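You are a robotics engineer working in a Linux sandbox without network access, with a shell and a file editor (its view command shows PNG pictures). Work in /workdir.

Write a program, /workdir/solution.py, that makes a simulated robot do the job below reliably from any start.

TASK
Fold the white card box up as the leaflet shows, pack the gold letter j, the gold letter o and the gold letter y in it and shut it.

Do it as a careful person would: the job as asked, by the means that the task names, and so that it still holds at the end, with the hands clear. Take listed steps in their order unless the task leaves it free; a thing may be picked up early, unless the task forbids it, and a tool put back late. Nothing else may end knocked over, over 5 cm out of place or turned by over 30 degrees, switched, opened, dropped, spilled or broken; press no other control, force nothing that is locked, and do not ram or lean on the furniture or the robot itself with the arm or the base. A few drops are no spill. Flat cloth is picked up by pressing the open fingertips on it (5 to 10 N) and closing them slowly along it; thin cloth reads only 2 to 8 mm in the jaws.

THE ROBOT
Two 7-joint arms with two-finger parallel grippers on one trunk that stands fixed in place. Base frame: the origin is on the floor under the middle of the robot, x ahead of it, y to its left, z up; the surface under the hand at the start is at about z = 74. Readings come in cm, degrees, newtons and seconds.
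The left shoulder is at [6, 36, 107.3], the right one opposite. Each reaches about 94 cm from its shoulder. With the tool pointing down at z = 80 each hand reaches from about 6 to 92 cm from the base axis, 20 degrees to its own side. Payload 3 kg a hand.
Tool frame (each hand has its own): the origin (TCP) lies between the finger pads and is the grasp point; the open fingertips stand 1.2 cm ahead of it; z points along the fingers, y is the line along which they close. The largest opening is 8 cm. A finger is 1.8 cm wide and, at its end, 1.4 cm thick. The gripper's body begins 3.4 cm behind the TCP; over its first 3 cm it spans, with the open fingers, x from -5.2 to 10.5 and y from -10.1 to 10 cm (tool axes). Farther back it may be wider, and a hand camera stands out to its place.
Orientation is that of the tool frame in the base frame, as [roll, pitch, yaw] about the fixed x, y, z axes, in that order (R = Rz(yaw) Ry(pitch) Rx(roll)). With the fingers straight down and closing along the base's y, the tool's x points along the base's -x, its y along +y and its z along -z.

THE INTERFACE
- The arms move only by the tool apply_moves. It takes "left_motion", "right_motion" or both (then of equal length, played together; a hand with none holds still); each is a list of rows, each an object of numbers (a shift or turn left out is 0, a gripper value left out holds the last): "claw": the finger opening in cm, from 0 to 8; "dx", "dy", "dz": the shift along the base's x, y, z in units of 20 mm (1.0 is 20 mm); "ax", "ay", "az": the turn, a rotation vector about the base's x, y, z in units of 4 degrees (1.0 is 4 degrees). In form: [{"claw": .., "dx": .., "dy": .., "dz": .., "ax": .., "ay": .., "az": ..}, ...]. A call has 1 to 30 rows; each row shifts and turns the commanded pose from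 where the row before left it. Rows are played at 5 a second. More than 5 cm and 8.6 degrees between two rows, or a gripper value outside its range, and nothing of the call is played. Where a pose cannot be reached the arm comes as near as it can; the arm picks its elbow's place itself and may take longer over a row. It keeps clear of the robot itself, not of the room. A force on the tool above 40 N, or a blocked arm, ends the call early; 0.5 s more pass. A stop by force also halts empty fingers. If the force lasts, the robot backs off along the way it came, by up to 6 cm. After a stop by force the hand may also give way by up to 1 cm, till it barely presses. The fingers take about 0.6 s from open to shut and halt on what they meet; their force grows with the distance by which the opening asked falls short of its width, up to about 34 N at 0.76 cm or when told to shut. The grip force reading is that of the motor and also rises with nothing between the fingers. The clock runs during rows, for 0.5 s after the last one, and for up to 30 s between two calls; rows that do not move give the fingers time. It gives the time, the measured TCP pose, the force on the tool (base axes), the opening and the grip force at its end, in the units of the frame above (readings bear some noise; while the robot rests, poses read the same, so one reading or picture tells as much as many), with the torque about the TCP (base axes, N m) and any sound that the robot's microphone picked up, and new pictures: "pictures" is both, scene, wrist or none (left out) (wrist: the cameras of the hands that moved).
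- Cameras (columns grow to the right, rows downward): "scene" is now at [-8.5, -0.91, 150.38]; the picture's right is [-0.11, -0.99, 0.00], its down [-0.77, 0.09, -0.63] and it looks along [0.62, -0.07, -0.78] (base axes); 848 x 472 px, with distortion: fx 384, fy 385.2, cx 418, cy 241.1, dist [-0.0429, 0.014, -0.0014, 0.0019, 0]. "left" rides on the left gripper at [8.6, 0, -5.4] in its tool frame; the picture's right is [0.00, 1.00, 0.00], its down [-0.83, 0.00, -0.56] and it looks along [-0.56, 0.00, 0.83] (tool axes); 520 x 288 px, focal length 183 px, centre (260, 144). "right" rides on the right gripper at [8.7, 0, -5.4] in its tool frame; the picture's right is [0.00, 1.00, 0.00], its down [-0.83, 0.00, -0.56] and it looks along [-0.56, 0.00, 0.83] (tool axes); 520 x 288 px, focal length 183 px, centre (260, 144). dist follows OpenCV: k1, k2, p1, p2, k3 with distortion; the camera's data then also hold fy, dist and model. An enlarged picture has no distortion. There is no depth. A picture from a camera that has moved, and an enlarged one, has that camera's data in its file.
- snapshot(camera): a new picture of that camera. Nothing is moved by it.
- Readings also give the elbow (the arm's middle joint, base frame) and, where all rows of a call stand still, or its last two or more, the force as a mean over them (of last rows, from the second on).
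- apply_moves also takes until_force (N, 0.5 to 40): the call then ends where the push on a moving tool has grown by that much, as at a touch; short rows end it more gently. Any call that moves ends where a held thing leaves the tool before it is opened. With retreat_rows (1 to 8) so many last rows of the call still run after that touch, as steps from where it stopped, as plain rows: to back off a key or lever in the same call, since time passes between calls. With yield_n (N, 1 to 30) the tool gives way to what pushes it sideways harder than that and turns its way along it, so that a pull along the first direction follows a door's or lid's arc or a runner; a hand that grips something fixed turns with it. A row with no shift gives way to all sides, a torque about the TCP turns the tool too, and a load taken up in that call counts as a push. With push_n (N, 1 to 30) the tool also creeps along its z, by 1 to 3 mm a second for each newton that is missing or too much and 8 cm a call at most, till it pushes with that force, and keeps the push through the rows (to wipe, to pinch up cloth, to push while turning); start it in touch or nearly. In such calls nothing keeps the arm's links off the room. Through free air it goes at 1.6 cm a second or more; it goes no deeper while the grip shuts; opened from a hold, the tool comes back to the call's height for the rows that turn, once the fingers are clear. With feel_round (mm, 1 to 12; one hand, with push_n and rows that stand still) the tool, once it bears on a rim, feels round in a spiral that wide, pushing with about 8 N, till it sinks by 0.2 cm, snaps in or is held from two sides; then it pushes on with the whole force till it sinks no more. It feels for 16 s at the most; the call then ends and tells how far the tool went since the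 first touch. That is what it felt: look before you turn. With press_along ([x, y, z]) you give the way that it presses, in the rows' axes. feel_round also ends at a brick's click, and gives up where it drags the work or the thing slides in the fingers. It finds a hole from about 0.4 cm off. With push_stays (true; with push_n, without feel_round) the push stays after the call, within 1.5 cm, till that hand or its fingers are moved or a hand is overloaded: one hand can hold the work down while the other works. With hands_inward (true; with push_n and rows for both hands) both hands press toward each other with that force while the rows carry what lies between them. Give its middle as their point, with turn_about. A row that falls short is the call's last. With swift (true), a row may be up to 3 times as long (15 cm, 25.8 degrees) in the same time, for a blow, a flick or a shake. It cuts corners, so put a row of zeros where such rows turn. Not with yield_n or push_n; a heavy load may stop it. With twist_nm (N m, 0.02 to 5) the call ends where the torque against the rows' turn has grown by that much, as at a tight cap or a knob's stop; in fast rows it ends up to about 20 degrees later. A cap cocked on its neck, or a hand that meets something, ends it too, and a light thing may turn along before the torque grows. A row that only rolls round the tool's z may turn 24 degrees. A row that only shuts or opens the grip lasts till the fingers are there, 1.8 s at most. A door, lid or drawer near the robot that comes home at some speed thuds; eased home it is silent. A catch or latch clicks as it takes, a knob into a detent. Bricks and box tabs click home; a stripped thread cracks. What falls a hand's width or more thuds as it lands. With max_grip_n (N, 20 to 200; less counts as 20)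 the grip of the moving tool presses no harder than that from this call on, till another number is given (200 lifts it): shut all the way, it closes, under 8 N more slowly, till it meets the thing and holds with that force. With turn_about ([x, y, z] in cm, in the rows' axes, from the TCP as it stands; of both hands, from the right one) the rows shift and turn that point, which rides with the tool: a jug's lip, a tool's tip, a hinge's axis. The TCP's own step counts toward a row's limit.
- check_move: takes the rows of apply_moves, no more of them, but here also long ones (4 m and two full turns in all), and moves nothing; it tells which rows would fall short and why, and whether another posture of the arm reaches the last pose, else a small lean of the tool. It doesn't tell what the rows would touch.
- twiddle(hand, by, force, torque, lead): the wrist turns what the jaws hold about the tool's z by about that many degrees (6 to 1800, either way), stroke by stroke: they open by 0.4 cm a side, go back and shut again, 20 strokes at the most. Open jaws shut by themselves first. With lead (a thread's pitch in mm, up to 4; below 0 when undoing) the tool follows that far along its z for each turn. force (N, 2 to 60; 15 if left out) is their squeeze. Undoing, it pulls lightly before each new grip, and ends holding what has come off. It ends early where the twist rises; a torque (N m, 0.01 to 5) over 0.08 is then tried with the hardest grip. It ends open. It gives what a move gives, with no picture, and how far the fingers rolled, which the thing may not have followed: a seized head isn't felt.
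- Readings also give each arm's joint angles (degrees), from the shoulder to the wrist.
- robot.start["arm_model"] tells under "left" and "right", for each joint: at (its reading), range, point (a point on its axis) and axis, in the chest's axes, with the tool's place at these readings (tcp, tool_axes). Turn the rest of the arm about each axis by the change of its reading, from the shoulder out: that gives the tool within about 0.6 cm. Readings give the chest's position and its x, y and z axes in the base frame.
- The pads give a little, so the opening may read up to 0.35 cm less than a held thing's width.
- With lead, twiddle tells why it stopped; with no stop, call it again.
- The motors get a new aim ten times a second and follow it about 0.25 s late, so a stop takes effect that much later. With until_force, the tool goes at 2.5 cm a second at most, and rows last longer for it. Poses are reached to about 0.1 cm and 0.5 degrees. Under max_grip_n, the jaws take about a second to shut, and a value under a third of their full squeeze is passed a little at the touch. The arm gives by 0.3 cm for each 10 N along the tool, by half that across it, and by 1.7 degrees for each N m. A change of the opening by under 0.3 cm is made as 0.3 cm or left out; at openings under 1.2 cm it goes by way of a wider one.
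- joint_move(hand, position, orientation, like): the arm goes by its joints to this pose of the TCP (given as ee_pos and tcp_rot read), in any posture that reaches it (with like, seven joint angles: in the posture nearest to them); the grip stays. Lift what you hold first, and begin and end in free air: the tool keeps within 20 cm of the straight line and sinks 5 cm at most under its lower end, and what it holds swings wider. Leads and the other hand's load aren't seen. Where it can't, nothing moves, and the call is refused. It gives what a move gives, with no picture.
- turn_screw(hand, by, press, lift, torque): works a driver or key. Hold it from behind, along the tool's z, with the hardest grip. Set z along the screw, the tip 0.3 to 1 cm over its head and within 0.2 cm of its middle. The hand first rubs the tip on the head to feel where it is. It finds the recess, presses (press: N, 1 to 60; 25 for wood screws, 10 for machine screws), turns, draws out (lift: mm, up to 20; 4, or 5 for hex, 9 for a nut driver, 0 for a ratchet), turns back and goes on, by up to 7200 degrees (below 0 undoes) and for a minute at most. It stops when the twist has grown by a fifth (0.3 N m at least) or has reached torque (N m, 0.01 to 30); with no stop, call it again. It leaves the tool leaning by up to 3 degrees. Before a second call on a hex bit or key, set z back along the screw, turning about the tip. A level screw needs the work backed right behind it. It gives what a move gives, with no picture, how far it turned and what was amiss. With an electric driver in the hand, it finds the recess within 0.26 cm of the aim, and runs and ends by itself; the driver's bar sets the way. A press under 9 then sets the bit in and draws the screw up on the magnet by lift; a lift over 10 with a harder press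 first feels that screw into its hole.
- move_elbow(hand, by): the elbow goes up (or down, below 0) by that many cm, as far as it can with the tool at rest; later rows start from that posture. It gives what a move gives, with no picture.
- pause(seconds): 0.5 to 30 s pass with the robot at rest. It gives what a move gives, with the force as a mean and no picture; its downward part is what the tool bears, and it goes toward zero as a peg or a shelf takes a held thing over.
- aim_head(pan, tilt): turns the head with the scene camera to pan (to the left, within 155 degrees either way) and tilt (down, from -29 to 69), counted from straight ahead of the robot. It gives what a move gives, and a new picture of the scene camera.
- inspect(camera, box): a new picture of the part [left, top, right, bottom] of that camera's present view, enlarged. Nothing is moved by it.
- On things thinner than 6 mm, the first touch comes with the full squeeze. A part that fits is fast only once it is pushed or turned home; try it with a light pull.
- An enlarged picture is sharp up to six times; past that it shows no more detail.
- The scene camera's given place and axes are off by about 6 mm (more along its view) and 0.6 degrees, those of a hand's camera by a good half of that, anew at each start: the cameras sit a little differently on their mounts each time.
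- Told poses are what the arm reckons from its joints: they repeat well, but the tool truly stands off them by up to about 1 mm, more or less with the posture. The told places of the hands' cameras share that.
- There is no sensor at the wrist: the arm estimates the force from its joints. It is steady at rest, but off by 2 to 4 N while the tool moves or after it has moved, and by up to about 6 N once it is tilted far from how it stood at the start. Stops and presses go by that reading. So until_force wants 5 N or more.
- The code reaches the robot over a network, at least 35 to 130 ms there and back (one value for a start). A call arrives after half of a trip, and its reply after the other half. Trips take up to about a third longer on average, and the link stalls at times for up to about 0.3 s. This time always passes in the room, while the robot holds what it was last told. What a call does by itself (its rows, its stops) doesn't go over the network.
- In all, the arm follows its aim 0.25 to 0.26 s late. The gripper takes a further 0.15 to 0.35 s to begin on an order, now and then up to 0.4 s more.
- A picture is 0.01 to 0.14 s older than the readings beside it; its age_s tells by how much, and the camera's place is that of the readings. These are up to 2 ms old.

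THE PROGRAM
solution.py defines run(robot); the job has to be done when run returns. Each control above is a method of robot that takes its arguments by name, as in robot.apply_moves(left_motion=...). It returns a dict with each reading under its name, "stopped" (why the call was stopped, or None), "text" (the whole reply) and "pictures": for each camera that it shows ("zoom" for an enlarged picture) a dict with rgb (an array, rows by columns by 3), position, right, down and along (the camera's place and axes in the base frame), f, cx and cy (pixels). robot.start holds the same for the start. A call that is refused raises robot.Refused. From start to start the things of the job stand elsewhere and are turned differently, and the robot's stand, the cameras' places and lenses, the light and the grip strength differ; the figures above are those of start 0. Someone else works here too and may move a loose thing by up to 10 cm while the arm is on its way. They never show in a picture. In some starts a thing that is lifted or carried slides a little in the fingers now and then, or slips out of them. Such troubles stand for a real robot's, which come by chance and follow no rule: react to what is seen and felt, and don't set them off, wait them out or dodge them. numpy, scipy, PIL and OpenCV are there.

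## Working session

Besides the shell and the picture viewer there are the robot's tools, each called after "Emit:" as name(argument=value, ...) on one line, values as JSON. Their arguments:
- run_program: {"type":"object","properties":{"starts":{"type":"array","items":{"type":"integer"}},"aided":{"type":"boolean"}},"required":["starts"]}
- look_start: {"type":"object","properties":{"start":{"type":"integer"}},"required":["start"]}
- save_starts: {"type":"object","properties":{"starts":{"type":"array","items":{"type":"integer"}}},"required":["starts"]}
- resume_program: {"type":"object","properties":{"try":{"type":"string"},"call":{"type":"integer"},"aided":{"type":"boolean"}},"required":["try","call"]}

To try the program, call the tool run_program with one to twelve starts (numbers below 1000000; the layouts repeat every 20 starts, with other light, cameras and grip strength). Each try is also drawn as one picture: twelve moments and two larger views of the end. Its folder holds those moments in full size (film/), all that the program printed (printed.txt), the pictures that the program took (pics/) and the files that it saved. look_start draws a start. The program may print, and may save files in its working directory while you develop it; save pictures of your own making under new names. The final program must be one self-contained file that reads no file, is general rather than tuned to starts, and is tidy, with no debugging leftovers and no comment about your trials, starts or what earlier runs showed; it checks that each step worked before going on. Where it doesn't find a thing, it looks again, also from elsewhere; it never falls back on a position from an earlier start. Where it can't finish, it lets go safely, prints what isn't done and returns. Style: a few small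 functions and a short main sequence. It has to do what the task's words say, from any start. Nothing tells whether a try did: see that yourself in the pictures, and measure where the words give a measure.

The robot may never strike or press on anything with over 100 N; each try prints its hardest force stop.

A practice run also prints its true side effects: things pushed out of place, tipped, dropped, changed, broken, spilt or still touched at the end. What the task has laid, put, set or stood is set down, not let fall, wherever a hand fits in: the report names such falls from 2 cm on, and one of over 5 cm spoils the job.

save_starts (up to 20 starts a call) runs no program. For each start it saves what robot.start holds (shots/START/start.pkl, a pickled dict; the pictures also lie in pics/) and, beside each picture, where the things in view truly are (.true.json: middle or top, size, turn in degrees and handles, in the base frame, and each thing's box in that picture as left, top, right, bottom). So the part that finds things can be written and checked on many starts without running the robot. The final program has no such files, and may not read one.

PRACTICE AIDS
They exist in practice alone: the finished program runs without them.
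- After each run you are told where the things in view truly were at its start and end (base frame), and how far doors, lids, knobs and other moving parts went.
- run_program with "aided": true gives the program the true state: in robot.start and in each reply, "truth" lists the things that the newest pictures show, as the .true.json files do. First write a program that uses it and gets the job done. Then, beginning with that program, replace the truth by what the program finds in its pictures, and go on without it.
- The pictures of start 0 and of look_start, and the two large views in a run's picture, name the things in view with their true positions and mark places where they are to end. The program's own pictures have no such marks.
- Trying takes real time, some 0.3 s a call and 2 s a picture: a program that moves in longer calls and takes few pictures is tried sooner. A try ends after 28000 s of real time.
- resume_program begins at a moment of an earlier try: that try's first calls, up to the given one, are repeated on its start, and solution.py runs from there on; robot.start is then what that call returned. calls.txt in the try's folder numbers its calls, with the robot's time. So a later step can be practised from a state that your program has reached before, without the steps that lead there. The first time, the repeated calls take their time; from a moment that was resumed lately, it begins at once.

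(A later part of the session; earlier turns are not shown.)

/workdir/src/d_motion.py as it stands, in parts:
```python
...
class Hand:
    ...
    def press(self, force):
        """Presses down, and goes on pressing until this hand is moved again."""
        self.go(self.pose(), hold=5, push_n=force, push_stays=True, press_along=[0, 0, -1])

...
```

```bash
cd /workdir; cat src/f_fold.py
```

```text
# ---------------------------------------------------------------- walls

def pin(hand, u, v, rotation):
    """Holds the blank down with the open fingertips."""
    pose = tips_at([u, v, 2 * HALF_CARD], rotation, 8, x=FINGER_HALF)
    hand.go(pose.up(7))
    hand.touch_down(pose, below=0.9)
    hand.press(25)


def peel(hand, hinge, out, length, rotation, start, end):
    """Lifts a panel by friction: a fingertip pushes lightly on its edge and follows its arc."""
    def at(offset):
        return shut_tips_at(hinge + offset, rotation, -out, -Z)

    beside = at((length + 0.7) * out)
    hand.go(beside.up(7))
    board = max(hand.touch_down(beside, above=2) + 0.06, -0.6)
    if board > 0.35:
        raise Trouble('something is in the way beside the edge')
    edge = length * swing(out, Z, start)
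    touching = at(edge @ out * out + board * Z)
    hand.go(beside.up(board))
    for force in (7, 5):
        hand.go(touching.moved(-0.8 * out), step=0.1, until_force=force)
        early = (hand.pose().at - touching.at) @ out
        if early < 0.22:
            break
    error = early * out + (board - edge[2]) * Z
    hand.go(*[at(error + (length - 0.25) * swing(out, Z, a)) for a in np.linspace(start, end, end // 6 + 1)],
            step=0.6, hold=1)
    hand.go(at((length + 1) * swing(out, Z, end)), at((length + 1) * (out + Z)), step=2)


def room_on_board(bench):
    """How far the wood reaches beyond the near edge of the box's floor."""
    us = -SIDE_U - np.arange(0.8, 8, 0.25)
    red, _, blue = bench.left_view().plan(bench.shape, us, np.arange(15, 19), 0) / bench.white[:, None, None]
    return 0.25 * np.cumprod(np.median(blue / red, axis=1) < 0.9).sum()


def pull_closer(bench):
    """Draws the blank toward the robot by its far edge, to make room in front of the leaflet."""
    hand, distance = bench.right, np.clip(min(bench.shape['x'] - 49, room_on_board(bench)), 1.5, 5)
    behind = tips_at([14.7, -3, 0], facing(0, -17), 8, x=FINGER_HALF)
    hand.go(behind.up(7))
    behind = behind.up(hand.touch_down(behind) + 0.04)
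    end = behind.moved(-distance * X)
    hand.go(behind, end.moved(-0.7 * X), end, end.up(2), step=0.4)
    bench.slid(-distance * X)


def lift_side(bench, side):
    if side == FAR:
        pin(bench.left, -8, 5.5, facing(-90, 0, 20))
    else:
        bench.right.go(Pose(np.array([-11, -8, 14]), facing(20, 12), 0))
        pin(bench.left, 3.5, 6, facing(-110, 0, 15))
    peel(bench.right, np.array([side * SIDE_U, 3, 0]), side * X, SIDE, facing(15, -6 * side), bench.angle(('side', side)), 60)


def stand_side(bench, side):
    """Folds a lifted side far past upright and holds it there, so that it springs back to upright."""
    def rotation(angle):
        return facing(10, side * (angle / 20 - 7), -8)

    def under(u, z, angle):
        return shut_tips_at(np.array([side * u, 2, z]), rotation(angle), -side * X, -Z)

    def behind(angle):
        return against(np.array([side * SIDE_U, 2, HALF_CARD]), side * X, Z, angle, 3.8, rotation(angle))

    hand = bench.right
    pin(bench.left, 0, 17, facing(-90, 0, 18))
    hand.go(under(14.6, 10, 0), under(14.6, 1.3, 0))
    hand.go(under(13.4, 1.4, 0), under(12.7, 2.4, 20), under(11.4, 3.6, 40), under(10.1, 4.2, 60),
            *map(behind, (95, 110, 125, 135)), behind(147).up(-0.4), step=0.7, hold=3)
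    bench.wait(6)
    hand.go(behind(120), behind(95).up(0.5), under(10.5, 7.5, 50), step=1.5)


def across(hand, lean_u=0):
    """Fingers closing along u, with the wrist leaning away from the other hand."""
    return facing(-90, lean_u, 22) if hand.end == FRONT else facing(90, lean_u, -12)


def hold_side(hand, side, lean_u=0):
    """Pinches a side wall near this hand's end of the box and presses it on the board."""
    pose = Pose(np.array([side * SIDE_U, hand.end * 4.5, 4.2]), across(hand, lean_u), 4)
    outside = pose.moved(0.8 * side * X)
    hand.go(outside.up(6), outside)
    hand.pinch(pose, 'the side wall')
    hand.press(18)


def release_side(hand, side):
    pose = hand.pose().opened(4)
    hand.go(pose, pose.moved(0.8 * side * X), hold=1)
    hand.rise(10)


def fold_ear(bench, side, end):
    folder, holder = bench.hands[::end]

    def behind(angle):
        return against(np.array([side * SIDE_U, end * EAR_V, 3.7]), end * Y, -side * X, angle, 3.9,
                       across(folder, -8 * side))

    hold_side(holder, side)
    folder.go(behind(-18).up(5), behind(-18))
    folder.go(*map(behind, np.linspace(-5, 150 if end == FRONT else 157, 10)), step=1, hold=4)
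    bench.wait(4)
    folder.go(*map(behind, (110, 80, 60)), behind(60).up(5), step=2)
    release_side(holder, side)


def lift_inner_wall(bench):
    """Peels the inner wall up, at a place where no letter lies in the fingers' way."""
    from_gold = clearance(gold_map(bench, overlook(bench, *OVER_BOARD[0])))
    u = max((1.5, -1.5, 4.8, -4.8),
            key=lambda u: min(from_gold(np.array([(u + du, v) for du in (-1, 1) for v in (20, 21.5, 23)])), 1.5))
    side, length = int(np.sign(u)), 6.14 if abs(u) > TAB_U else 5.79
    hold_side(bench.right, side)
    peel(bench.left, np.array([u, WALL_V + WALL, 0]), Y, length, facing(-15, 0, -4), bench.angle('front', 'rim', 'inner'), 84)
    release_side(bench.right, side)


def raise_front_wall(bench):
    """Pushes the inner wall upright, pinches it and carries the front wall up by it."""
    def at(v, z):
        return Pose(np.array([0, v, z]), facing(-180), 4)

    def carried(angle):
        return at(WALL_V, 4.3).moved(WALL * swing(Y, Z, angle)).opened(0)

    hand = bench.left
    hold_side(bench.right, FAR)
    hand.go(at(17.6, 9))
    hand.go(at(17.6, 3.4), at(16.6, 3.4), at(14.8, 5), at(12.4, 5), at(12.4, 4.3), carried(0).opened(1.5), step=1)
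    hand.pinch(carried(0), 'the inner wall')
    hand.go(*map(carried, np.linspace(10, 88, 8)), step=0.7, hold=12)
    hand.go(*map(carried, (75, 60, 52)), carried(52).opened(3), step=1, hold=1)
    hand.rise(14)
    release_side(bench.right, FAR)


def lock_front_wall(bench):
    """Rolls the inner wall over with the open fingers, squeezes it, and works it down till its tabs click home.

    Each stroke presses the palm on the wall's top and rolls the shut hand inward, which draws the inner wall down.
    """
    def at(v, z, lean, gap):
        return tips_at([-4.7, v, z], facing(-180, 0, lean), gap, y=-gap / 2)

    hand, clicks = bench.left, bench.clicks
    hold_side(bench.right, FAR, lean_u=3)
    hand.go(at(22.5, 12, 28, 4.8), at(22.5, 4.6, 28, 4.8))
    hand.go(at(19, 4.6, 28, 4.8), at(14, 3.7, 38, 4.8), at(11, 3.4, 40, 4.8), at(8.45, 3.6, 40, 4.8), step=1, hold=3)
    hand.go(at(8.45, 3.2, 30, 4.5), at(8.45, 3, 20, 4.2), at(8.45, 2.8, 10, 3.8), at(8.45, 2.4, 5, 3.2), step=1, hold=3)
    hand.go(at(8.45, 1.3, 4, 3.2), at(8.4, 1.3, 4, 2.2), step=1, hold=3)
    hand.go(at(8.35, 1.3, 4, 1.6).opened(0), step=1, hold=3)
    for height in (1.4, 0.85, 0.75, 0.7, 0.65, 0.6):
        hand.go(at(8.35, 1.3, 4, 1).opened(1.3), at(8.35, height, 4, 1).opened(1.3), step=0.2, hold=3)
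        hand.go(at(8.35, height, 4, 1).opened(0), hold=6)
        hand.go(at(8.35, height, -3, 1).opened(0), at(8.45, height + 0.1, -10, 1.1).opened(0), step=0.2, hold=2)
        if bench.clicks > clicks:
            break
    hand.go(at(8.4, 1.5, -5, 1).opened(2.5), at(8.3, 3, 0, 0.9).opened(2.5), hold=1)
    hand.rise(10)
    release_side(bench.right, FAR)


# ---------------------------------------------------------------- lid

LID_SAG = 1.3  # how far the lid's end droops when the box is tilted and it hangs free


def hold_front(hand):
    pose = Pose(np.array([-4.2, 7.85, 4.2]), facing(-180, -12), 3)
    hand.go(pose.up(6), pose)
    hand.pinch(pose, 'the front wall', least=0.5)
    return pose.opened(0)


def release_front(hand):
    hand.go(hand.pose().opened(3), hold=2)
    hand.rise(10)


def move_box(bench, yaw, shift=np.zeros(3)):
    """Takes the box by its front wall, turns it to a yaw and slides it over the board."""
    change = yaw - bench.shape['yaw']
    if abs(change) > 2 or np.linalg.norm(shift) > 1:
        held = hold_front(bench.left)
        bench.left.go(*[held.turned(turn(Z, share * change)).moved(share * shift) for share in np.linspace(0, 1, 6)],
                      step=0.5, hold=1)
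        bench.slid(shift, change)
        release_front(bench.left)
        bench.look()


def toward_shoulder(bench, point, reach):
    """The level shift that brings a point within this reach of the left shoulder."""
    origin, rotation = bench.frame()
    way = (rotation.inv().apply(LEFT_SHOULDER - origin) - point) * [1, 1, 0]
    return way * max(1 - reach / np.linalg.norm(way), 0)


def press_front(hand):
    """Presses the ends of the fingers on the front wall's outer edge, leaving room for the lid."""
    pose = tips_at([0, 8.3, 5.6], facing(-90, 0, 48), 8, x=0.15)
    hand.go(pose.up(4))
    hand.touch_down(pose, above=0.8, below=1)
    hand.press(15)


def lid_axes(bench):
    """The middle of the lid's hinge, the direction along the lid, and that of its inner face."""
    hinge = BACK_HINGE + WALL * swing(-Y, Z, bench.angle('back'))
    slope = max(bench.angle('back', 'lid'), 0)
    return hinge, swing(-Y, Z, slope), swing(Z, Y, slope)


def on_flap(hinge, slope, claw=0):
    """Fingers on both faces of the flap, when it rises at this slope from its hinge."""
    return Pose(hinge + 5 * X + 2.9 * swing(-Y, Z, slope), facing(0, 0, slope - 90), claw)


def carrying_lid(angle, slope):
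    """The flap's pinch with the back wall and the lid raised in line to an angle."""
    return on_flap(BACK_HINGE + (WALL + LID - min(angle / 120, 0.25)) * swing(-Y, Z, angle), slope)


def pinch_flap(hand, hinge, slope):
    pose = on_flap(hinge, slope, 8)
    hand.go(pose.back(6).up(6), pose.back(6))
    hand.go(pose, step=1.5)
    hand.pinch(pose, 'the flap')


def release_flap(hand, pose):
    hand.go(pose, pose.opened(7), step=2, hold=1)
    hand.go(pose.opened(7).back(7))


def take_flap(bench):
    """Pinches the flap; where it lies too low for that, the left hand tilts the box to offer it."""
    hinge, along, _ = lid_axes(bench)
    hinge, slope = hinge + LID * along, bench.angle('back', 'lid', 'flap')
    held = hold_front(bench.left)
    if slope < 20:
        pivot, tilt = 8.3 * Y, turn(X, -12)
        hinge = pivot + tilt.apply(hinge - pivot) - LID_SAG * Z
        bench.left.go(held.turned(turn(X, -6), pivot), held.turned(tilt, pivot), step=0.7)
        pinch_flap(bench.right, hinge, 32)
        bench.move({bench.left: [held], bench.right: [carrying_lid(20, 36)]}, step=0.4)
    else:
        pinch_flap(bench.right, hinge, max(slope + 5, 32))
    bench.left.press(18)


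def raise_lid(bench):
    def carried(angle):
        return carrying_lid(angle, min(angle + 12, 90))

    take_flap(bench)
    bench.right.go(*map(carried, np.linspace(30, 98, 13)), step=2, hold=12)
    bench.right.go(*map(carried, np.linspace(98, 58, 6)), step=2)
    release_flap(bench.right, carried(58))
    release_front(bench.left)


def yaw_for_wing(bench, side):
    """The yaw nearest to the box's own at which the right arm can get round a wing of the lid."""
    limit = ((59.5 if side == FAR else 55) - bench.shape['x']) / 0.62
    return side * min(side * bench.shape['yaw'], side * limit)


def fold_wing(bench, side):
    """Takes a wing of the raised lid between the fingers and turns it about its hinge."""
    hinge, along, inward = lid_axes(bench)

    def on_wing(angle, claw=0):
        out = swing(side * X, inward, angle)
        x, z = swing(-out, along, 26), -swing(along, out, 26)
        return Pose(hinge + side * LID_U * X + 11.5 * along + 2.8 * out,
                    Rotation.from_matrix(np.c_[x, np.cross(z, x), z]), claw)

    hand = bench.right
    hold_front(bench.left)
    bench.left.press(18)
    around = on_wing(35, 8).moved(-1.3 * swing(inward, -side * X, 35))
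    hand.go(on_wing(80, 8).moved(7 * along).up(3), around.moved(7 * along))
    hand.go(around, on_wing(35, 5), step=1.5)
    hand.pinch(on_wing(35), 'the wing')
    hand.go(*map(on_wing, np.linspace(45, 103, 7)), step=1, hold=8)
    hand.go(on_wing(90), on_wing(75), on_wing(70, 4), step=2, hold=1)
    hand.go(on_wing(80, 4).moved(7 * along).up(3), step=2)
    release_front(bench.left)


def fold_flap(bench):
    take_flap(bench)
    bench.right.go(*[carrying_lid(*pair) for pair in ((28, 52), (15, 70), (12, 90), (12, 110), (12, 127))],
                   step=1, hold=15)
    release_flap(bench.right, carrying_lid(12, 85))
    release_front(bench.left)


def crease_wing(bench, side):
    """One finger holds the lid on the board while the other sweeps the wing down onto it."""
    def at(inset, slope, gap, lean):
        spot = BACK_HINGE + side * (LID_U - inset) * X + 16 * swing(-Y, Z, slope) + HALF_CARD * Z
        return tips_at(spot, facing(90, -side * lean, slope / 3), gap, y=side * (gap / 2 + FINGER_THICK))

    hand = bench.right
    hold_front(bench.left)
    bench.left.press(18)
    slopes = np.linspace(bench.angle('back', 'lid') + 8, 0, 5)
    hand.go(at(5, slopes[0], 8, 6).up(8), *[at(5, slope, 8, 6).up(0.8) for slope in slopes], step=2)
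    depth = hand.touch_down(at(6.2, 0, 8, 6)) - 0.55
    for stage in (((7, 12), (6, 17), (5, 20)), ((4, 20), (3, 20), (2.4, 20))):
        hand.go(*[at(6.2, 0, *pair).up(depth) for pair in stage], step=0.25, hold=2)
    hand.press(25)
    bench.wait(5)
    hand.go(at(6.2, 0, 2.4, 20).up(0.6), at(6.2, 0, 5, 20).up(0.6), at(5, 0, 8, 10).up(0.6), step=1, hold=1)
    hand.rise(12)
    release_front(bench.left)


def raise_folded_lid(bench):
    def carried(angle):
        return carrying_lid(angle, min(angle + 64, 140))

    hinge, along, _ = lid_axes(bench)
    press_front(bench.left)
    pinch_flap(bench.right, hinge + LID * along, bench.angle('back', 'lid') + 82)
    bench.right.go(*map(carried, np.linspace(bench.angle('back', 'lid') + 8, 92, 12)), step=2, hold=20)
    bench.right.go(carried(75), carried(65), step=2)
    release_flap(bench.right, carried(55))


def astride_lid(opening, play=0.0, yaw=0):
    """One fingertip holds the lid open by this angle, and the other stands behind the back wall with some play."""
    run = 8 * np.cos(np.radians(30)) - HALF_CARD - play
    spot = LID_HINGE + run * Y + (run * np.tan(np.radians(opening)) + HALF_CARD) * Z
    return tips_at(spot, facing(yaw, 0, -30), 8, y=4 * np.cos(np.radians(yaw)))


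def swing_lid_over(hand):
    """Reaches under the raised lid, pushes it upright, tips it over the box and gets astride its hinge."""
    def at(point, x=-FINGER_HALF):
        return tips_at(point, facing(90, 0, -45), 8, x=x)

    def behind(opening):
        return at(LID_HINGE + 3.5 * swing(Y, Z, opening) + HALF_CARD * swing(Z, -Y, opening),
                  FINGER_HALF * np.sign(45 - opening))

    hand.go(at([0, -38, 20]), at([0, -36, 10]), at([0, -26, 7]))
    hand.go(*[at(-WALL_V * Y + 17.6 * swing(-Y, Z, angle)) for angle in np.linspace(26, 90, 9)], step=1.5)
    hand.go(at([0, -8.3, 7.3]), step=1, hold=10)
    hand.go(*map(behind, (90, 75, 60, 50, 42, 35)), *[astride_lid(36, 0.7, yaw) for yaw in (90, 60, 30, 0)],
            step=0.4, hold=2)


def shut_lid(bench):
    """The right hand lowers the lid while the left one steers the flap in; then it is pressed home."""
    left, right = bench.hands

    def on_flap_face(opening, angle, radius=3.0):
        along = swing(Y, Z, opening)
        return against(LID_HINGE + LID * along, along, swing(-Z, Y, opening), angle, radius, across(left)).opened(8)

    def above(v, z, lean=22):
        return tips_at([0, v, z], facing(-90, 0, lean), 8, x=FINGER_HALF)

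    if bench.angle('back', 'lid') < 130:
        press_front(left)
        swing_lid_over(right)
        left.go(left.pose().back(1), above(13, 7, 48))
    else:
        right.go(astride_lid(36, 0.7).up(8))
    left.go(above(13, 14, 30))
    right.go(astride_lid(29, 0.7), astride_lid(23), step=0.3)
    left.go(*[on_flap_face(24, angle) for angle in (40, 60, 75, 90, 100, 110)], step=0.8, hold=1)
    bench.move({left: [on_flap_face(18, 110), on_flap_face(13, 106, 2.6)],
                right: [astride_lid(16), astride_lid(11), astride_lid(6)]}, step=0.4, hold=1)
    left.go(above(11, 7), above(13, 12))
    right.go(astride_lid(-6), step=0.2, until_force=14)
    bench.wait(3)
    right.go(right.pose().moved(-0.5 * Y).up(1), right.pose().back(8))
```

```bash
cd /workdir; cat src/g_pack.py src/h_main.py; cat dev/debug.py dev/brief.sh dev/build.sh dev/res.py
```

```text
# ---------------------------------------------------------------- letters

class Letter(NamedTuple):
    """Centre lines of the strokes; grasps as (x, y, closing direction, width); (u, v, yaw) in the box."""
    strokes: list
    grasps: list
    slot: tuple


STROKE, LETTER_HEIGHT = 1.43, 1.6
SQUEEZED = 0.72  # the share of its width that a foam letter keeps in a light grip
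PICKING_HEIGHT, LAYING_HEIGHT = 0.7, 1.25  # of the fingertips; lower in the box, the hand would meet the walls
LETTERS = {
    'j': Letter([[(1.52, 2.63), (1.52, -1.1), (1.28, -1.85), (0.73, -2.45), (0, -2.63), (-0.72, -2.45),
                  (-1.22, -1.95), (-1.53, -1.17)]],
                [(1.52, 0.9, 0, STROKE), (0.5, 0.04, 70, 7.0)], (-2.0, 3.5, -90)),
    'o': Letter([[(1.71 * np.cos(a), 2.63 * np.sin(a)) for a in np.linspace(0, 2 * np.pi, 25)]],
                [(0, 0, 0, 4.85), (0, 0, 90, 6.7)], (-1.4, -3.7, 90)),
    'y': Letter([[(0, -2.63), (0, 0)], [(-1.72, 2.6), (0, 0), (1.72, 2.6)]],
                [(0, -1.7, 0, STROKE), (0.86, 0, 72, 6.95), (-0.86, 0, 108, 6.95)], (4.5, -0.3, 0)),
}
PLAN_CELL = 0.13
PLAN_U, PLAN_V = np.arange(-30, 36, PLAN_CELL), np.arange(-12, 56, PLAN_CELL)
OVER_BOARD = [(2, 32, 26, -12), (-10, 30, 26, -10), (8, 18, 26, -20)]
OVER_BOX = [(0, 0, 20, 0)]
HAND_OUTLINE = np.array([(x, y, 0) for x in (-2.5, 2.5) for y in (-10.2, -5, 5, 10.2)]
                        + [(-5.2, -3, 0), (-5.2, 3, 0), (10.8, -1.4, 0), (10.8, 1.4, 0)])


def gold_map(bench, view):
    """Where, in plan, the picture is gold both at a letter's foot and at its top."""
    gold = True
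    for height in (0, LETTER_HEIGHT):
        _, green, blue = view.plan(bench.shape, PLAN_U, PLAN_V, height) / bench.white[:, None, None]
        gold = gold & (blue < 0.57 * green)
    return gold


def white_map(bench, view):
    """Where, in plan, white things stand (the box, the leaflet and the like) or nothing can be seen."""
    red, green, _ = view.plan(bench.shape, PLAN_U, PLAN_V, 0) / bench.white[:, None, None]
    tint = cv2.blur(np.nan_to_num(np.log(red / green)), (5, 5))
    return cv2.morphologyEx(np.uint8((tint > -0.05) & (tint < 0.11)), cv2.MORPH_OPEN, np.ones((13, 13))) > 0


def clearance(occupied):
    """A function that gives the least distance of points from the occupied cells; below 0 within them."""
    outside, inside = (cv2.distanceTransform(np.uint8(mask), cv2.DIST_L2, 3) for mask in (~occupied, occupied))
    distance = (np.minimum(outside, 100) - inside) * PLAN_CELL
    return lambda points: map_coordinates(distance, ((points[:, :2] - [PLAN_U[0], PLAN_V[0]]) / PLAN_CELL).T,
                                          order=1, mode='nearest').min()


def find_letter(bench, view, name):
    """The (u, v, yaw) at which the letter's shape covers gold and little gold lies round it, or None."""
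    gold = gold_map(bench, view)
    radius = int(3.9 / PLAN_CELL)
    disc = cv2.getStructuringElement(cv2.MORPH_ELLIPSE, (2 * radius + 1,) * 2)
    rows, columns = np.nonzero(cv2.erode(np.uint8(gold), np.ones((5, 5))))
    if not len(rows):
        return None
    area = np.pad(np.float32(gold), 2 * radius)[rows.min():rows.max() + 4 * radius, columns.min():columns.max() + 4 * radius]
    results = []
    for yaw in range(0, 360, 3):
        shape = np.zeros_like(disc)
        for stroke in LETTERS[name].strokes:
            line = np.array(stroke) @ turn(Z, yaw).as_matrix()[1::-1, :2].T / PLAN_CELL + radius
            cv2.polylines(shape, [np.int32(16 * line)], False, 1, round(STROKE / PLAN_CELL), shift=4)
        pattern = (2.0 * shape - disc) / shape.sum()
        _, score, _, (column, row) = cv2.minMaxLoc(cv2.matchTemplate(area, np.float32(pattern), cv2.TM_CCORR))
        results.append((score, PLAN_U[0] + (rows.min() + row - radius) * PLAN_CELL,
                        PLAN_V[0] + (columns.min() + column - radius) * PLAN_CELL, yaw))
    score, *spot = max(results)
    return spot if score > 0.64 else None


def grasp_pose(spot, grasp, flip, height):
    """The hand on a letter that lies at spot, with its fingertips at this height and a little open."""
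    u, v, yaw = spot
    x, y, direction, width = grasp
    return tips_at(np.array([u, v, height]) + turn(Z, yaw).apply([x, y, 0]),
                   facing(yaw + direction + 90 + flip), min(width + 1.6, 8))


def hand_yaw(pose):
    """The left hand's yaw, counted within the range through which its wrist can roll."""
    x, y, _ = pose.facing.apply(-X)
    return (np.degrees(np.arctan2(y, x)) + 305) % 360 - 305


def choose_grasp(bench, name, spot, view, tried):
    """The (grasp, flip) that leaves the most room round the fingers and the hand; narrow and untried ones first."""
    from_gold, from_white = clearance(gold_map(bench, view)), clearance(white_map(bench, view))

    def merit(choice):
        pose = grasp_pose(spot, *choice, 0)
        fingers = [(x, s * (pose.claw / 2 + y), 0) for x in (-FINGER_HALF, FINGER_HALF)
                   for y in (0, FINGER_THICK) for s in (-1, 1)]
        return (min(from_white(pose.at + pose.facing.apply(HAND_OUTLINE)), 3)
                + 10 * min(from_gold(pose.at + pose.facing.apply(fingers)), 0.3)
                - 0.2 * max(abs(hand_yaw(pose) + 120) - 120, 0) - 0.002 * abs(hand_yaw(pose) + 90)
                - 0.2 * choice[0][3] - 1.5 * tried.count(choice))

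    return max(((grasp, flip) for grasp in LETTERS[name].grasps for flip in (0, 180)), key=merit)


def halfway(point, start, end):
    """An upright pose at a point, through which the left wrist rolls the right way from start to end."""
    return Pose(np.array(point, float), facing((hand_yaw(start) + hand_yaw(end)) / 2))


def leaning(bench, pose):
    """The pose, with the wrist leaning toward the left shoulder where the arm cannot reach it upright."""
    return pose.turned(turn(np.cross(Z, toward_shoulder(bench, pose.at, 78.3)), 3.3), pose.at)


def picture_from(bench, *way):
    """The left hand's view at the end of a way."""
    bench.left.go(*way, hold=2, pictures='wrist')
    return bench.left_view()


def overlook(bench, u, v, height, lean):
    pose = Pose(np.array([u, v, height]), facing(-90, 0, lean), 8)
    return picture_from(bench, halfway([u / 2, v, 20], bench.left.pose(), pose), pose)


def seek_letter(bench, name, lookouts):
    """Looks down from one place after another; returns the letter's spot and the view that shows it."""
    for lookout in lookouts:
        view = overlook(bench, *lookout)
        spot = find_letter(bench, view, name)
        if spot:
            return spot, view
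    raise Trouble(f'the letter {name} is nowhere to be seen')


def holds_letter(hand):
    return hand.reading('grasp_force') > 2


def pick_letter(bench, name, spot, grasp, flip):
    """Grips a letter lightly after a second look from close by; returns the hand's pose and the letter's spot."""
    hand = bench.left
    hover = grasp_pose(spot, grasp, flip, 9).opened(8)
    view = picture_from(bench, halfway([0, 20, 18], hand.pose(), hover),
                        hover._replace(at=np.array([min(hover.at[0], 3), hover.at[1], 14])), leaning(bench, hover))
    seen = find_letter(bench, view, name)
    if not seen or np.hypot(seen[0] - spot[0], seen[1] - spot[1]) > 1.5:
        raise Trouble('it is not where it was')
    upright = min((grasp_pose(seen, grasp, flip, PICKING_HEIGHT) for flip in (0, 180)),
                  key=lambda pose: abs(hand_yaw(pose) - hand_yaw(hover)))
    pose = leaning(bench, upright)
    hand.go(pose.up(4), pose, step=0.5, until_force=8)
    if hand.pose().at[2] > pose.at[2] + 0.4:
        raise Trouble('the hand met something on its way down')
    hand.go(pose.opened(max(SQUEEZED * grasp[3] - 0.15, 1.05)), hold=10, max_grip_n=20)
    if not holds_letter(hand):
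        raise Trouble('the fingers missed it')
    return upright.opened(None), seen


def carry_letter(bench, name, held, spot):
    """Carries a letter low over the board, lifts it over the front wall and brings it to its place."""
    hand = bench.left
    u, v, yaw = LETTERS[name].slot
    moved = held.moved([u - spot[0], v - spot[1], LAYING_HEIGHT - PICKING_HEIGHT])
    options = [moved.turned(turn(Z, yaw + flip - spot[2]), np.array([u, v, 0])) for flip in (0, 180)]
    place = options[0] if -215 < hand_yaw(options[0]) < 10 else options[1]
    low = held.up(2.3)
    gate = low._replace(at=np.array([0, 16, low.at[2]]))
    hand.go(leaning(bench, low), low.moved(min(3 - low.at[0], 0) * X), gate, gate.up(4.5),
            halfway([0, 11, gate.at[2] + 4.5], held, place), place.up(6.3), step=2, hold=1)
    if not holds_letter(hand):
        raise Trouble('it slipped out of the fingers')
    hand.go(place.up(2))


def set_down(hand):
    """Lowers a letter that the fingers hold until it lies, then opens them a little and rises."""
    pose = hand.pose()
    if holds_letter(hand):
        hand.go(pose.up(LAYING_HEIGHT + FINGER_END - pose.at[2]), step=0.5, until_force=8)
    hand.go(hand.pose().opened(min(hand.reading('finger_gap') / SQUEEZED + 0.8, 8)), hold=3)
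    hand.rise(11)


def pack(bench, name):
    """Puts a letter in the box, and tries again until the camera sees it lie there."""
    tried = []
    for _ in range(2 * TRIES):
        spot, view = seek_letter(bench, name, OVER_BOARD)
        tried.append(choose_grasp(bench, name, spot, view, tried))
        try:
            carry_letter(bench, name, *pick_letter(bench, name, spot, *tried[-1]))
        except Trouble as trouble:
            print(f'While packing the letter {name}: {trouble}')
        set_down(bench.left)
        (u, v, _), _ = seek_letter(bench, name, OVER_BOX + OVER_BOARD)
        if abs(u) < SIDE_U and abs(v) < WALL_V:
            return
    raise Trouble(f'could not pack the letter {name}')


# ---------------------------------------------------------------- the job

OPEN_LID = {'back': 34, 'lid': 5}


def fold(bench, action, angles, slack, *args, also=()):
    """Repeats an action until the cameras see its hinges at these angles, short by slack at most."""
    what = action.__name__.replace('_', ' ')
    for _ in range(TRIES):
        try:
            action(bench, *args)
        except Trouble as trouble:
            print(f'While trying to {what}: {trouble}')
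            bench.let_go()
        bench.look(*also, angles)
        if bench.angle(*angles) >= sum(angles.values()) - slack:
            return
    raise Trouble(f'could not {what}')


def fold_walls(bench):
    pull_closer(bench)
    bench.look()
    for side in (FAR, NEAR):
        fold(bench, lift_side, {('side', side): 28}, 9, side)
    for side in (NEAR, FAR):
        fold(bench, stand_side, {('side', side): 85}, 7, side)
    for side in (NEAR, FAR):
        for end in (FRONT, BACK):
            fold(bench, fold_ear, {('ear', side, end): 88}, 9, side, end)
    fold(bench, lift_inner_wall, {'front': 0, 'rim': 28, 'inner': 5}, 12)
    fold(bench, raise_front_wall, {'front': 45, 'rim': 32, 'inner': 3}, 30)
    fold(bench, lock_front_wall, {'front': 90, 'rim': 80, 'inner': 100}, 40)


def fold_lid(bench):
    move_box(bench, yaw_for_wing(bench, FAR))
    yaw = bench.shape['yaw']
    fold(bench, raise_lid, OPEN_LID, 14)
    for side in (FAR, NEAR):
        move_box(bench, yaw_for_wing(bench, side))
        fold(bench, fold_wing, {('wing', side): 54}, 15, side, also=[OPEN_LID])
    move_box(bench, min(yaw, bench.shape['yaw']))
    fold(bench, fold_flap, {'flap': 63}, 18, also=[OPEN_LID])
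    for side in (FAR, NEAR):
        fold(bench, crease_wing, {('wing', side): 87}, 8, side, also=[OPEN_LID])
    fold(bench, raise_folded_lid, OPEN_LID, 14)


def run(robot):
    bench = Bench(robot)
    try:
        bench.survey()
        fold_walls(bench)
        fold_lid(bench)
        move_box(bench, bench.shape['yaw'], toward_shoulder(bench, np.zeros(3), 73))
        for name in LETTERS:
            pack(bench, name)
        bench.look(OPEN_LID)
        fold(bench, shut_lid, {'back': 88, 'lid': 94}, 7, also=[OPEN_LID])
    except (Trouble, robot.Refused) as trouble:
        print(f'Not finished: {trouble}')
        bench.let_go()


# ================= dev only
import pickle, time, os, sys, inspect as _inspect
NAMES = {'front wall': 'front', 'wall top': 'rim', 'inner wall': 'inner', 'back wall': 'back', 'lid': 'lid', 'lid flap': 'flap'}
for _w, _s in (('left', 1), ('right', -1)):
    NAMES.update({f'{_w} side': ('side', _s), f'{_w} lid wing': ('wing', _s), f'{_w} front ear': ('ear', _s, 1), f'{_w} back ear': ('ear', _s, -1)})
TRUE, THINGS, LOG = {}, {}, dict(n=0, calls=0, fmax={}, notes=[])
def short(k): return k if isinstance(k, str) else k[0][0] + ('F' if k[1] > 0 else 'N') + ('' if len(k) < 3 else 'f' if k[2] > 0 else 'b')
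def note_truth(reply):
    for t in reply.get('truth') or []:
        THINGS[t['name']] = t
        if t['name'] == 'white card box': TRUE.update(x=t['centre'][0], y=t['centre'][1], z=75.2, yaw=t['yaw'] % 360 - 180)
        elif t['name'][15:] in NAMES and t['name'].startswith('white card box'): TRUE[NAMES[t['name'][15:]]] = t['now']
class Spy:
    def __init__(s, robot): s.robot = robot; s.start = robot.start; s.Refused = robot.Refused; note_truth(s.start)
    def __getattr__(s, k):
        f = getattr(s.robot, k)
        def call(**kw):
            r = f(**kw); LOG['calls'] += 1; note_truth(r)
            fr = [x for x in _inspect.stack(0) if x.function not in ('call', 'move', 'go', '_move', 'touch_down', 'press', 'pinch', 'rise', 'wait')]
            tag = f'{fr[0].function}:{fr[0].lineno}'
            if k == 'apply_moves':
                for h in ('left', 'right'):
                    F = np.linalg.norm(r[h + '_contact_force'])
                    if h + '_motion' in kw and 'push_n' not in kw and F > LOG['fmax'].get(h, (12,))[0]: LOG['fmax'][h] = (round(F), tag)
                for l in r['text'].split('\n'):
                    if 'out of reach' in l: LOG['notes'].append(tag + ' ' + l[:5] + ' ' + l[l.find('can:') + 4:][:110])
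                    if l.startswith('heard'): LOG['notes'].append(tag + ' ' + l)
                if r['stopped'] and 'as was asked' not in r['stopped']: LOG['notes'].append(tag + ' ' + r['stopped'][:62])
                with open('trace.txt', 'a') as o:
                    print(LOG['calls'], tag, *[f"{h[0]} {np.round(r[h+'_ee_pos'],2)} F{np.round(r[h+'_contact_force']).astype(int)} g{r[h+'_finger_gap']}/{r[h+'_grasp_force']} q{np.round(r[h+'_joint angles']).astype(int)}" for h in ('left', 'right') if h + '_motion' in kw], file=o)
            return r
        return call
_init, _look, _survey, _fit = Arms.__init__, Bench.look, Bench.survey, fit
def _i(s, robot): _init(s, Spy(robot))
Arms.__init__ = _i
def report(s, tag, prior, folds, views):
    LOG['n'] += 1; hinges = [k for f in folds for k in f]
    pickle.dump(dict(tag=tag, prior=prior, hinges=hinges, folds=folds, views=[(v.camera, v.picture) for v in views], true=dict(TRUE), shape=dict(s.shape), white=s.white), open('look%02d.pkl' % LOG['n'], 'wb'))
    line = f"{LOG['calls']} t{s.reply['clock']:.0f} {tag} a{s.agreed:.0f}"
    if TRUE:
        d = turn(Z, -prior['yaw']).apply([TRUE['x'] - prior['x'], TRUE['y'] - prior['y'], 0])
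        line += ' ' + ' '.join(f'{short(k)}={TRUE.get(k, 0):.0f}' for k in hinges) + f" mv {d[0]:.1f},{d[1]:.1f},{TRUE['yaw'] - prior['yaw']:.0f} err " + ' '.join('%.2f' % (s.shape[k] - TRUE[k]) for k in ('x', 'y')) + ' %.1f' % (s.shape['yaw'] - TRUE['yaw'])
        if not CHEAT: line += ' ' + ' '.join(f'{short(k)}:{s.shape.get(k, 0):.0f}/{TRUE[k]:.0f}' for k in PANELS if k in TRUE and abs(s.shape.get(k, 0) - TRUE[k]) > 5)
    else: line += ' ' + ' '.join(f'{short(k)}~{s.shape.get(k, 0):.0f}' for k in hinges) + ' @%.1f,%.1f,%.1f' % tuple(s.shape[k] for k in ('x', 'y', 'yaw'))
    print(line, *[f'{h[0]}F{f}@{t}' for h, (f, t) in LOG['fmax'].items()], *LOG['notes'], flush=True); LOG['fmax'].clear(); LOG['notes'].clear()
    if CHEAT and TRUE:
        s.shape.update({k: v for k, v in TRUE.items() if k in PANELS})
        if max(abs(s.shape[k] - TRUE[k]) for k in 'xy') > .15 or abs(s.shape['yaw'] - TRUE['yaw']) > .9: s.shape.update({k: TRUE[k] for k in ('x', 'y', 'yaw')})
def _l(s, *hinges):
    prior = dict(s.shape); tag = ([x.frame.f_locals['action'].__name__ for x in _inspect.stack(0) if 'action' in x.frame.f_locals] + ['look'])[0]
    r = _look(s, *hinges); report(s, tag, prior, hinges, s.views()); return r
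Bench.look = _l
def _f(views, shape, *a, **k):
    if len(views) > 3: LOG['cal'] = (views, dict(shape))
    return _fit(views, shape, *a, **k)
fit = _f
def _s(s):
    r = _survey(s); report(s, 'survey z%.2f' % s.shape['z'], LOG['cal'][1], [], LOG['cal'][0]); return r
Bench.survey = _s

_spot = find_letter
def find_letter(bench, view, name):
    spot = _spot(bench, view, name); LOG['n'] += 1
    pickle.dump(dict(name=name, view=(view.camera, view.picture), shape=dict(bench.shape), white=bench.white, things=dict(THINGS)), open('letter%02d.pkl' % LOG['n'], 'wb'))
    t = THINGS.get('gold letter ' + name); o, R = bench.frame()
    tr = '' if not t else 'true %.1f,%.1f,%.1f,%.0f t%d' % (*R.inv().apply(np.array(t['centre']) - o), (t['yaw'] - bench.shape['yaw']) % 360, t['tilt'])
    print(LOG['calls'], name, spot and '%.1f,%.1f,%d' % tuple(spot), tr, 'yaw%.0f' % hand_yaw(bench.left.pose()), *[f'{h[0]}F{f}@{t}' for h, (f, t) in LOG['fmax'].items()], *LOG['notes'], flush=True); LOG['fmax'].clear(); LOG['notes'].clear()
    return spot

_carry = carry_letter
def carry_letter(bench, *a):
    LOG['notes'].append('grip %s/%s' % (bench.left.reading('finger_gap'), bench.left.reading('grasp_force'))); return _carry(bench, *a)

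_search = Bench.search
def _se(s, reach):
    _search(s, reach); LOG['n'] += 1; v, = s.views()
    pickle.dump(dict(view=(v.camera, v.picture), shape=dict(s.shape), true=dict(TRUE)), open('search%02d.pkl' % LOG['n'], 'wb'))
    LOG['notes'].append('search' + (' %.1f,%.1f,%.0f' % tuple(s.shape[k] - TRUE[k] for k in ('x', 'y', 'yaw')) if TRUE else ''))
Bench.search = _se

def print(*a, file=None, **k):
    text = ' '.join(map(str, a))
    if file: file.write(text + '\n'); return
    with open('log.txt', 'a') as o: o.write(text + '\n')
    if text.startswith('Not fin'): sys.stdout.write(text[:90] + '\n')
#!/bin/bash
# brief.sh RUN [starts]: log.py without the usual harmless misreads
python3 /workdir/dev/log.py "$@" | sed -E 's/<[0-9]+ (fold_flap|crease_wi|raise_fol|raise_fro|look|shut_lid)( (back|flap|front):[-0-9/]+| search [-0-9.,]+| rF2[0-9]@crease_wing:[0-9]+)+>//g; s/While packing the letter //g; s/ +/ /g' | cut -c1-1300
#!/bin/bash
# build.sh final | build.sh CHEAT(0/1) [extra file]
cd /workdir
if [ "$1" = final ]; then cat src/*.py > solution.py; else { cat src/*.py dev/debug.py; echo "CHEAT = $1"; [ -n "$2" ] && cat "$2"; } > solution.py; fi
python3 -m pyflakes solution.py 2>/dev/null | head; python3 -c "import ast;ast.parse(open('solution.py').read())"
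# res.py RUNFOLDER CALL [CHEAT] < body : builds solution.py that resumes with the bench state of that call
import sys,glob,pickle,re,subprocess,textwrap,numpy as np
sys.path.insert(0,'/workdir/dev')
d='/workdir/runs/'+sys.argv[1]; call=int(sys.argv[2]); cheat=sys.argv[3] if len(sys.argv)>3 else '0'
lines=[l for l in open(d+'/log.txt') if re.match(r'\d+ t\d+ ',l)]
looks=sorted(glob.glob(d+'/look*.pkl'))
i=max(k for k,l in enumerate(lines) if int(l.split()[0])<=call)
P=pickle.load(open(looks[i],'rb')); agreed=float(re.search(r' a(-?\d+)',lines[i])[1])
if 'white' in P: white=P['white']
else:
    import vis
    S=pickle.load(open(looks[0],'rb')); v=[vis.View(*v) for v in S['views'] if v[0]=='left'][0]
    white=np.median(v.plan(S['shape'],np.arange(-6,7),np.arange(-6,7),0),axis=(1,2))
body=sys.stdin.read()
open('/tmp/extra.py','w').write(f'''
def show(bench, tag, *keys):
    bench.reply = {{**bench.reply}}
    r = bench.robot.snapshot(camera='scene')
    h = bench.left
    print(LOG['calls'], tag, *[f'{{short(k)}}={{TRUE.get(k, 0):.0f}}' for k in keys], 'L', np.round(h.pose().at, 2), np.round(h.reading('contact_force')).astype(int), 'g', h.reading('finger_gap'), h.reading('grasp_force'), *LOG['notes']); LOG['notes'].clear()
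def run(robot):
    bench = Bench(robot); LOG['calls'] = {call}
    bench.shape = { {k:round(float(v),3) for k,v in P['shape'].items()} !r}
    bench.white = np.array({list(map(float,white))}); bench.agreed = {agreed}
    try:
{textwrap.indent(body,' '*8)}
    except (Trouble, robot.Refused) as trouble:
        print(f'Not finished: {{trouble}}')
''')
subprocess.run(['/workdir/dev/build.sh',cheat,'/tmp/extra.py']); print(lines[i][:80])
```

```bash
cd /workdir
for r in 072 077 078 081 082; do for d in runs/${r}_*; do echo -n "$(basename $d): "; grep -h lock_front $d/log.txt | sed -E 's/lock_front_wall:[0-9]+ //g; s/heard://g' | cut -c1-200 | tr '\n' '|'; echo; done; done
```

```text
072_start23: 170 t404 lock_front_wall a247 front=90 rim=88 inner=91 mv 0.3,0.1,-0 err -0.06 -0.00 0.2 rim:72/88 inner:99/91 lF19@ click, click|
072_start24: 192 t455 lock_front_wall a263 front=90 rim=70 inner=109 mv 0.1,0.0,-0 err 0.05 -0.14 0.4 rim:57/70 inner:95/109 lF21@stopped in row 2 (left hand): the force on the tool passed its|
072_start30: 164 t384 lock_front_wall a220 front=90 rim=80 inner=99 mv 0.3,0.1,-0 err -0.02 -0.14 0.1 rim:73/80 eNf:83/90  click, click left   row 2 (row 2: the arm would meet the other arm; short by 0.5 cm and 0.|
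072_start32: 167 t403 lock_front_wall a-216 front=21 rim=54 inner=5 mv 0.9,-4.4,4 err -0.06 4.33 -3.2 front:93/21 rim:69/54 inner:99/5 sF:91/85 stopped in row 15 (left hand): the force on the tool passed it search|
072_start35: 171 t396 lock_front_wall a301 front=90 rim=79 inner=100 mv -0.0,0.1,1 err -0.09 0.05 -0.1 rim:57/79 inner:107/100 lF17@stopped in row 6 (left hand): the held thing left the tool; th  click, click|
072_start38: 164 t386 lock_front_wall a254 front=90 rim=79 inner=100 mv 0.0,0.0,0 err 0.10 -0.03 -0.1   click, click|
077_start41: 196 t450 lock_front_wall a224 front=90 rim=80 inner=99 mv -0.1,0.1,1 err 0.06 -0.03 -0.4 rim:56/80 stopped in row 9 (left hand): the held thing left the tool; th  click, click|
077_start43: 164 t399 lock_front_wall a229 front=90 rim=80 inner=99 mv 0.3,0.0,1 err -0.07 -0.07 -0.3   click, click|
077_start44: 184 t435 lock_front_wall a193 front=90 rim=89 inner=91 mv -0.0,-0.0,1 err 0.14 0.09 -0.7 rim:71/89 inner:103/91 lF22@ click, click|
077_start46: 167 t389 lock_front_wall a303 front=90 rim=80 inner=99 mv 0.0,0.0,0 err 0.05 0.02 -0.2 rim:58/80 inner:105/99  click, click|
077_start52: 
077_start53: 164 t384 lock_front_wall a279 front=90 rim=79 inner=100 mv 0.1,0.1,-0 err 0.02 -0.00 0.5 rim:58/79 inner:107/100  click, click|
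077_start55: 167 t385 lock_front_wall a213 front=90 rim=84 inner=95 mv 0.2,0.1,1 err 0.05 -0.12 -0.4 rim:73/84 inner:102/95 lF12@ click, click|
077_start56: 
078_start61: 167 t395 lock_front_wall a233 front=90 rim=88 inner=91 mv 0.2,0.1,1 err 0.02 -0.16 0.6 rim:58/88 inner:98/91 lF16@ click, click|
078_start62: 168 t396 lock_front_wall a179 front=90 rim=80 inner=99 mv 0.2,0.0,0 err -0.03 -0.01 -0.3 inner:92/99  click, click|
078_start64: 192 t473 lock_front_wall a252 front=90 rim=89 inner=90 mv 0.1,0.1,0 err 0.13 -0.07 0.4 rim:82/89 inner:97/90 lF17@ click, click|
078_start66: 173 t399 lock_front_wall a295 front=90 rim=88 inner=91 mv -0.1,0.1,1 err 0.01 -0.12 -0.2 rim:53/88 inner:97/91 lF20@ click, click|
078_start72: 
078_start74: 164 t402 lock_front_wall a199 front=90 rim=80 inner=99 mv 0.4,0.2,1 err -0.04 -0.08 -0.1 rim:57/80 inner:92/99  click, click|
078_start76: 
078_start78: 167 t390 lock_front_wall a304 front=90 rim=81 inner=98 mv 0.1,0.1,1 err -0.05 0.01 -0.6 rim:57/81 inner:106/98  click, click|
081_start85: 164 t383 lock_front_wall a232 front=90 rim=81 inner=98 mv 0.3,0.1,-0 err -0.00 -0.08 0.3 rim:68/81 inner:120/98  click, click|
081_start87: 167 t403 lock_front_wall a273 front=90 rim=88 inner=92 mv 0.1,0.0,0 err 0.02 -0.04 0.4 rim:57/88 inner:100/92 lF13@ click, click|
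081_start88: 164 t390 lock_front_wall a223 front=90 rim=80 inner=99 mv 0.3,0.1,0 err 0.16 -0.16 0.4 inner:93/99  click, click|
081_start90: 173 t430 lock_front_wall a191 front=90 rim=84 inner=95 mv 0.5,-0.0,0 err 0.06 -0.20 -0.2 inner:101/95 lF14@ click, click left   row 2 (row 2: the arm would meet the other arm; short by 1.6 cm and 0.0 |
081_start91: 188 t437 lock_front_wall a248 front=90 rim=83 inner=96 mv 0.2,-0.1,0 err 0.00 0.01 -0.1 rim:69/83 lF16@stopped in row 4 (left hand): the held thing left the tool; th  click, click|
081_start92: 191 t444 lock_front_wall a206 front=90 rim=79 inner=100 mv 0.2,-0.0,1 err 0.21 -0.10 -0.3 rim:57/79 sN:85/59 eNf:93/-8 lF25@stopped in row 6 (left hand): the held thing left the tool; th  click, click|
081_start96: 181 t426 lock_front_wall a237 front=90 rim=79 inner=100 mv 0.2,0.1,0 err 0.06 -0.11 0.1   click, click|
081_start97: 183 t427 lock_front_wall a209 front=90 rim=80 inner=99 mv 0.2,0.1,0 err -0.01 -0.06 -0.0 inner:80/99 stopped in row 10 (left hand): the held thing left the tool; t stopped in row 1 (left hand): the he|
081_start99: 179 t432 lock_front_wall a200 front=90 rim=80 inner=99 mv 0.2,0.2,1 err -0.02 -0.13 0.1 rim:90/80 inner:91/99 sN:80/89 stopped in row 1 (left hand): the held thing left the tool; th  click, click|
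082_start103: 175 t426 lock_front_wall a213 front=90 rim=79 inner=100 mv -0.0,0.2,1 err -0.11 -0.22 0.1 rim:74/79 lF14@stopped in row 6 (left hand): the held thing left the tool; th  click, click|
082_start108: 173 t406 lock_front_wall a175 front=90 rim=84 inner=95 mv 0.0,0.1,1 err 0.17 -0.24 0.1 front:79/90 rim:73/84 lF18@ click, click|
082_start109: 170 t399 lock_front_wall a290 front=90 rim=79 inner=100 mv 0.0,0.1,1 err -0.08 -0.06 -0.4   click, click|
082_start110: 170 t409 lock_front_wall a291 front=90 rim=79 inner=100 mv 0.5,-0.2,1 err 0.07 -0.09 0.0  lF14@ click, click left   row 3 (row 3: the arm would meet the other arm; short by 0.5 cm and 0.0 degrees)|
082_start112: 203 t487 lock_front_wall a225 front=90 rim=81 inner=98 mv -0.0,0.0,0 err 0.13 -0.10 0.4 rim:55/81 lF18@ click, click|
082_start113: 174 t410 lock_front_wall a243 front=90 rim=80 inner=99 mv 0.1,0.1,1 err 0.00 -0.05 -0.2 rim:56/80 lF17@stopped in row 9 (left hand): the held thing left the tool; th  click, click|
082_start116: 170 t417 lock_front_wall a261 front=90 rim=78 inner=101 mv 0.3,0.2,1 err -0.10 -0.24 0.1 rim:63/78 inner:18/101 lF14@ click, click|206 t496 lock_front_wall a269 front=90 rim=89 inner=91 mv 0.1,0.0,1 err -0.00 -0.14 -0.6 rim:57/89 inner:102/91 lF15@lock_front_wall:707|
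082_start117: 179 t437 lock_front_wall a234 front=90 rim=78 inner=101 mv 0.1,0.0,1 err -0.01 -0.09 0.3 rim:67/78 inner:108/101 lF18@ click, click|
```

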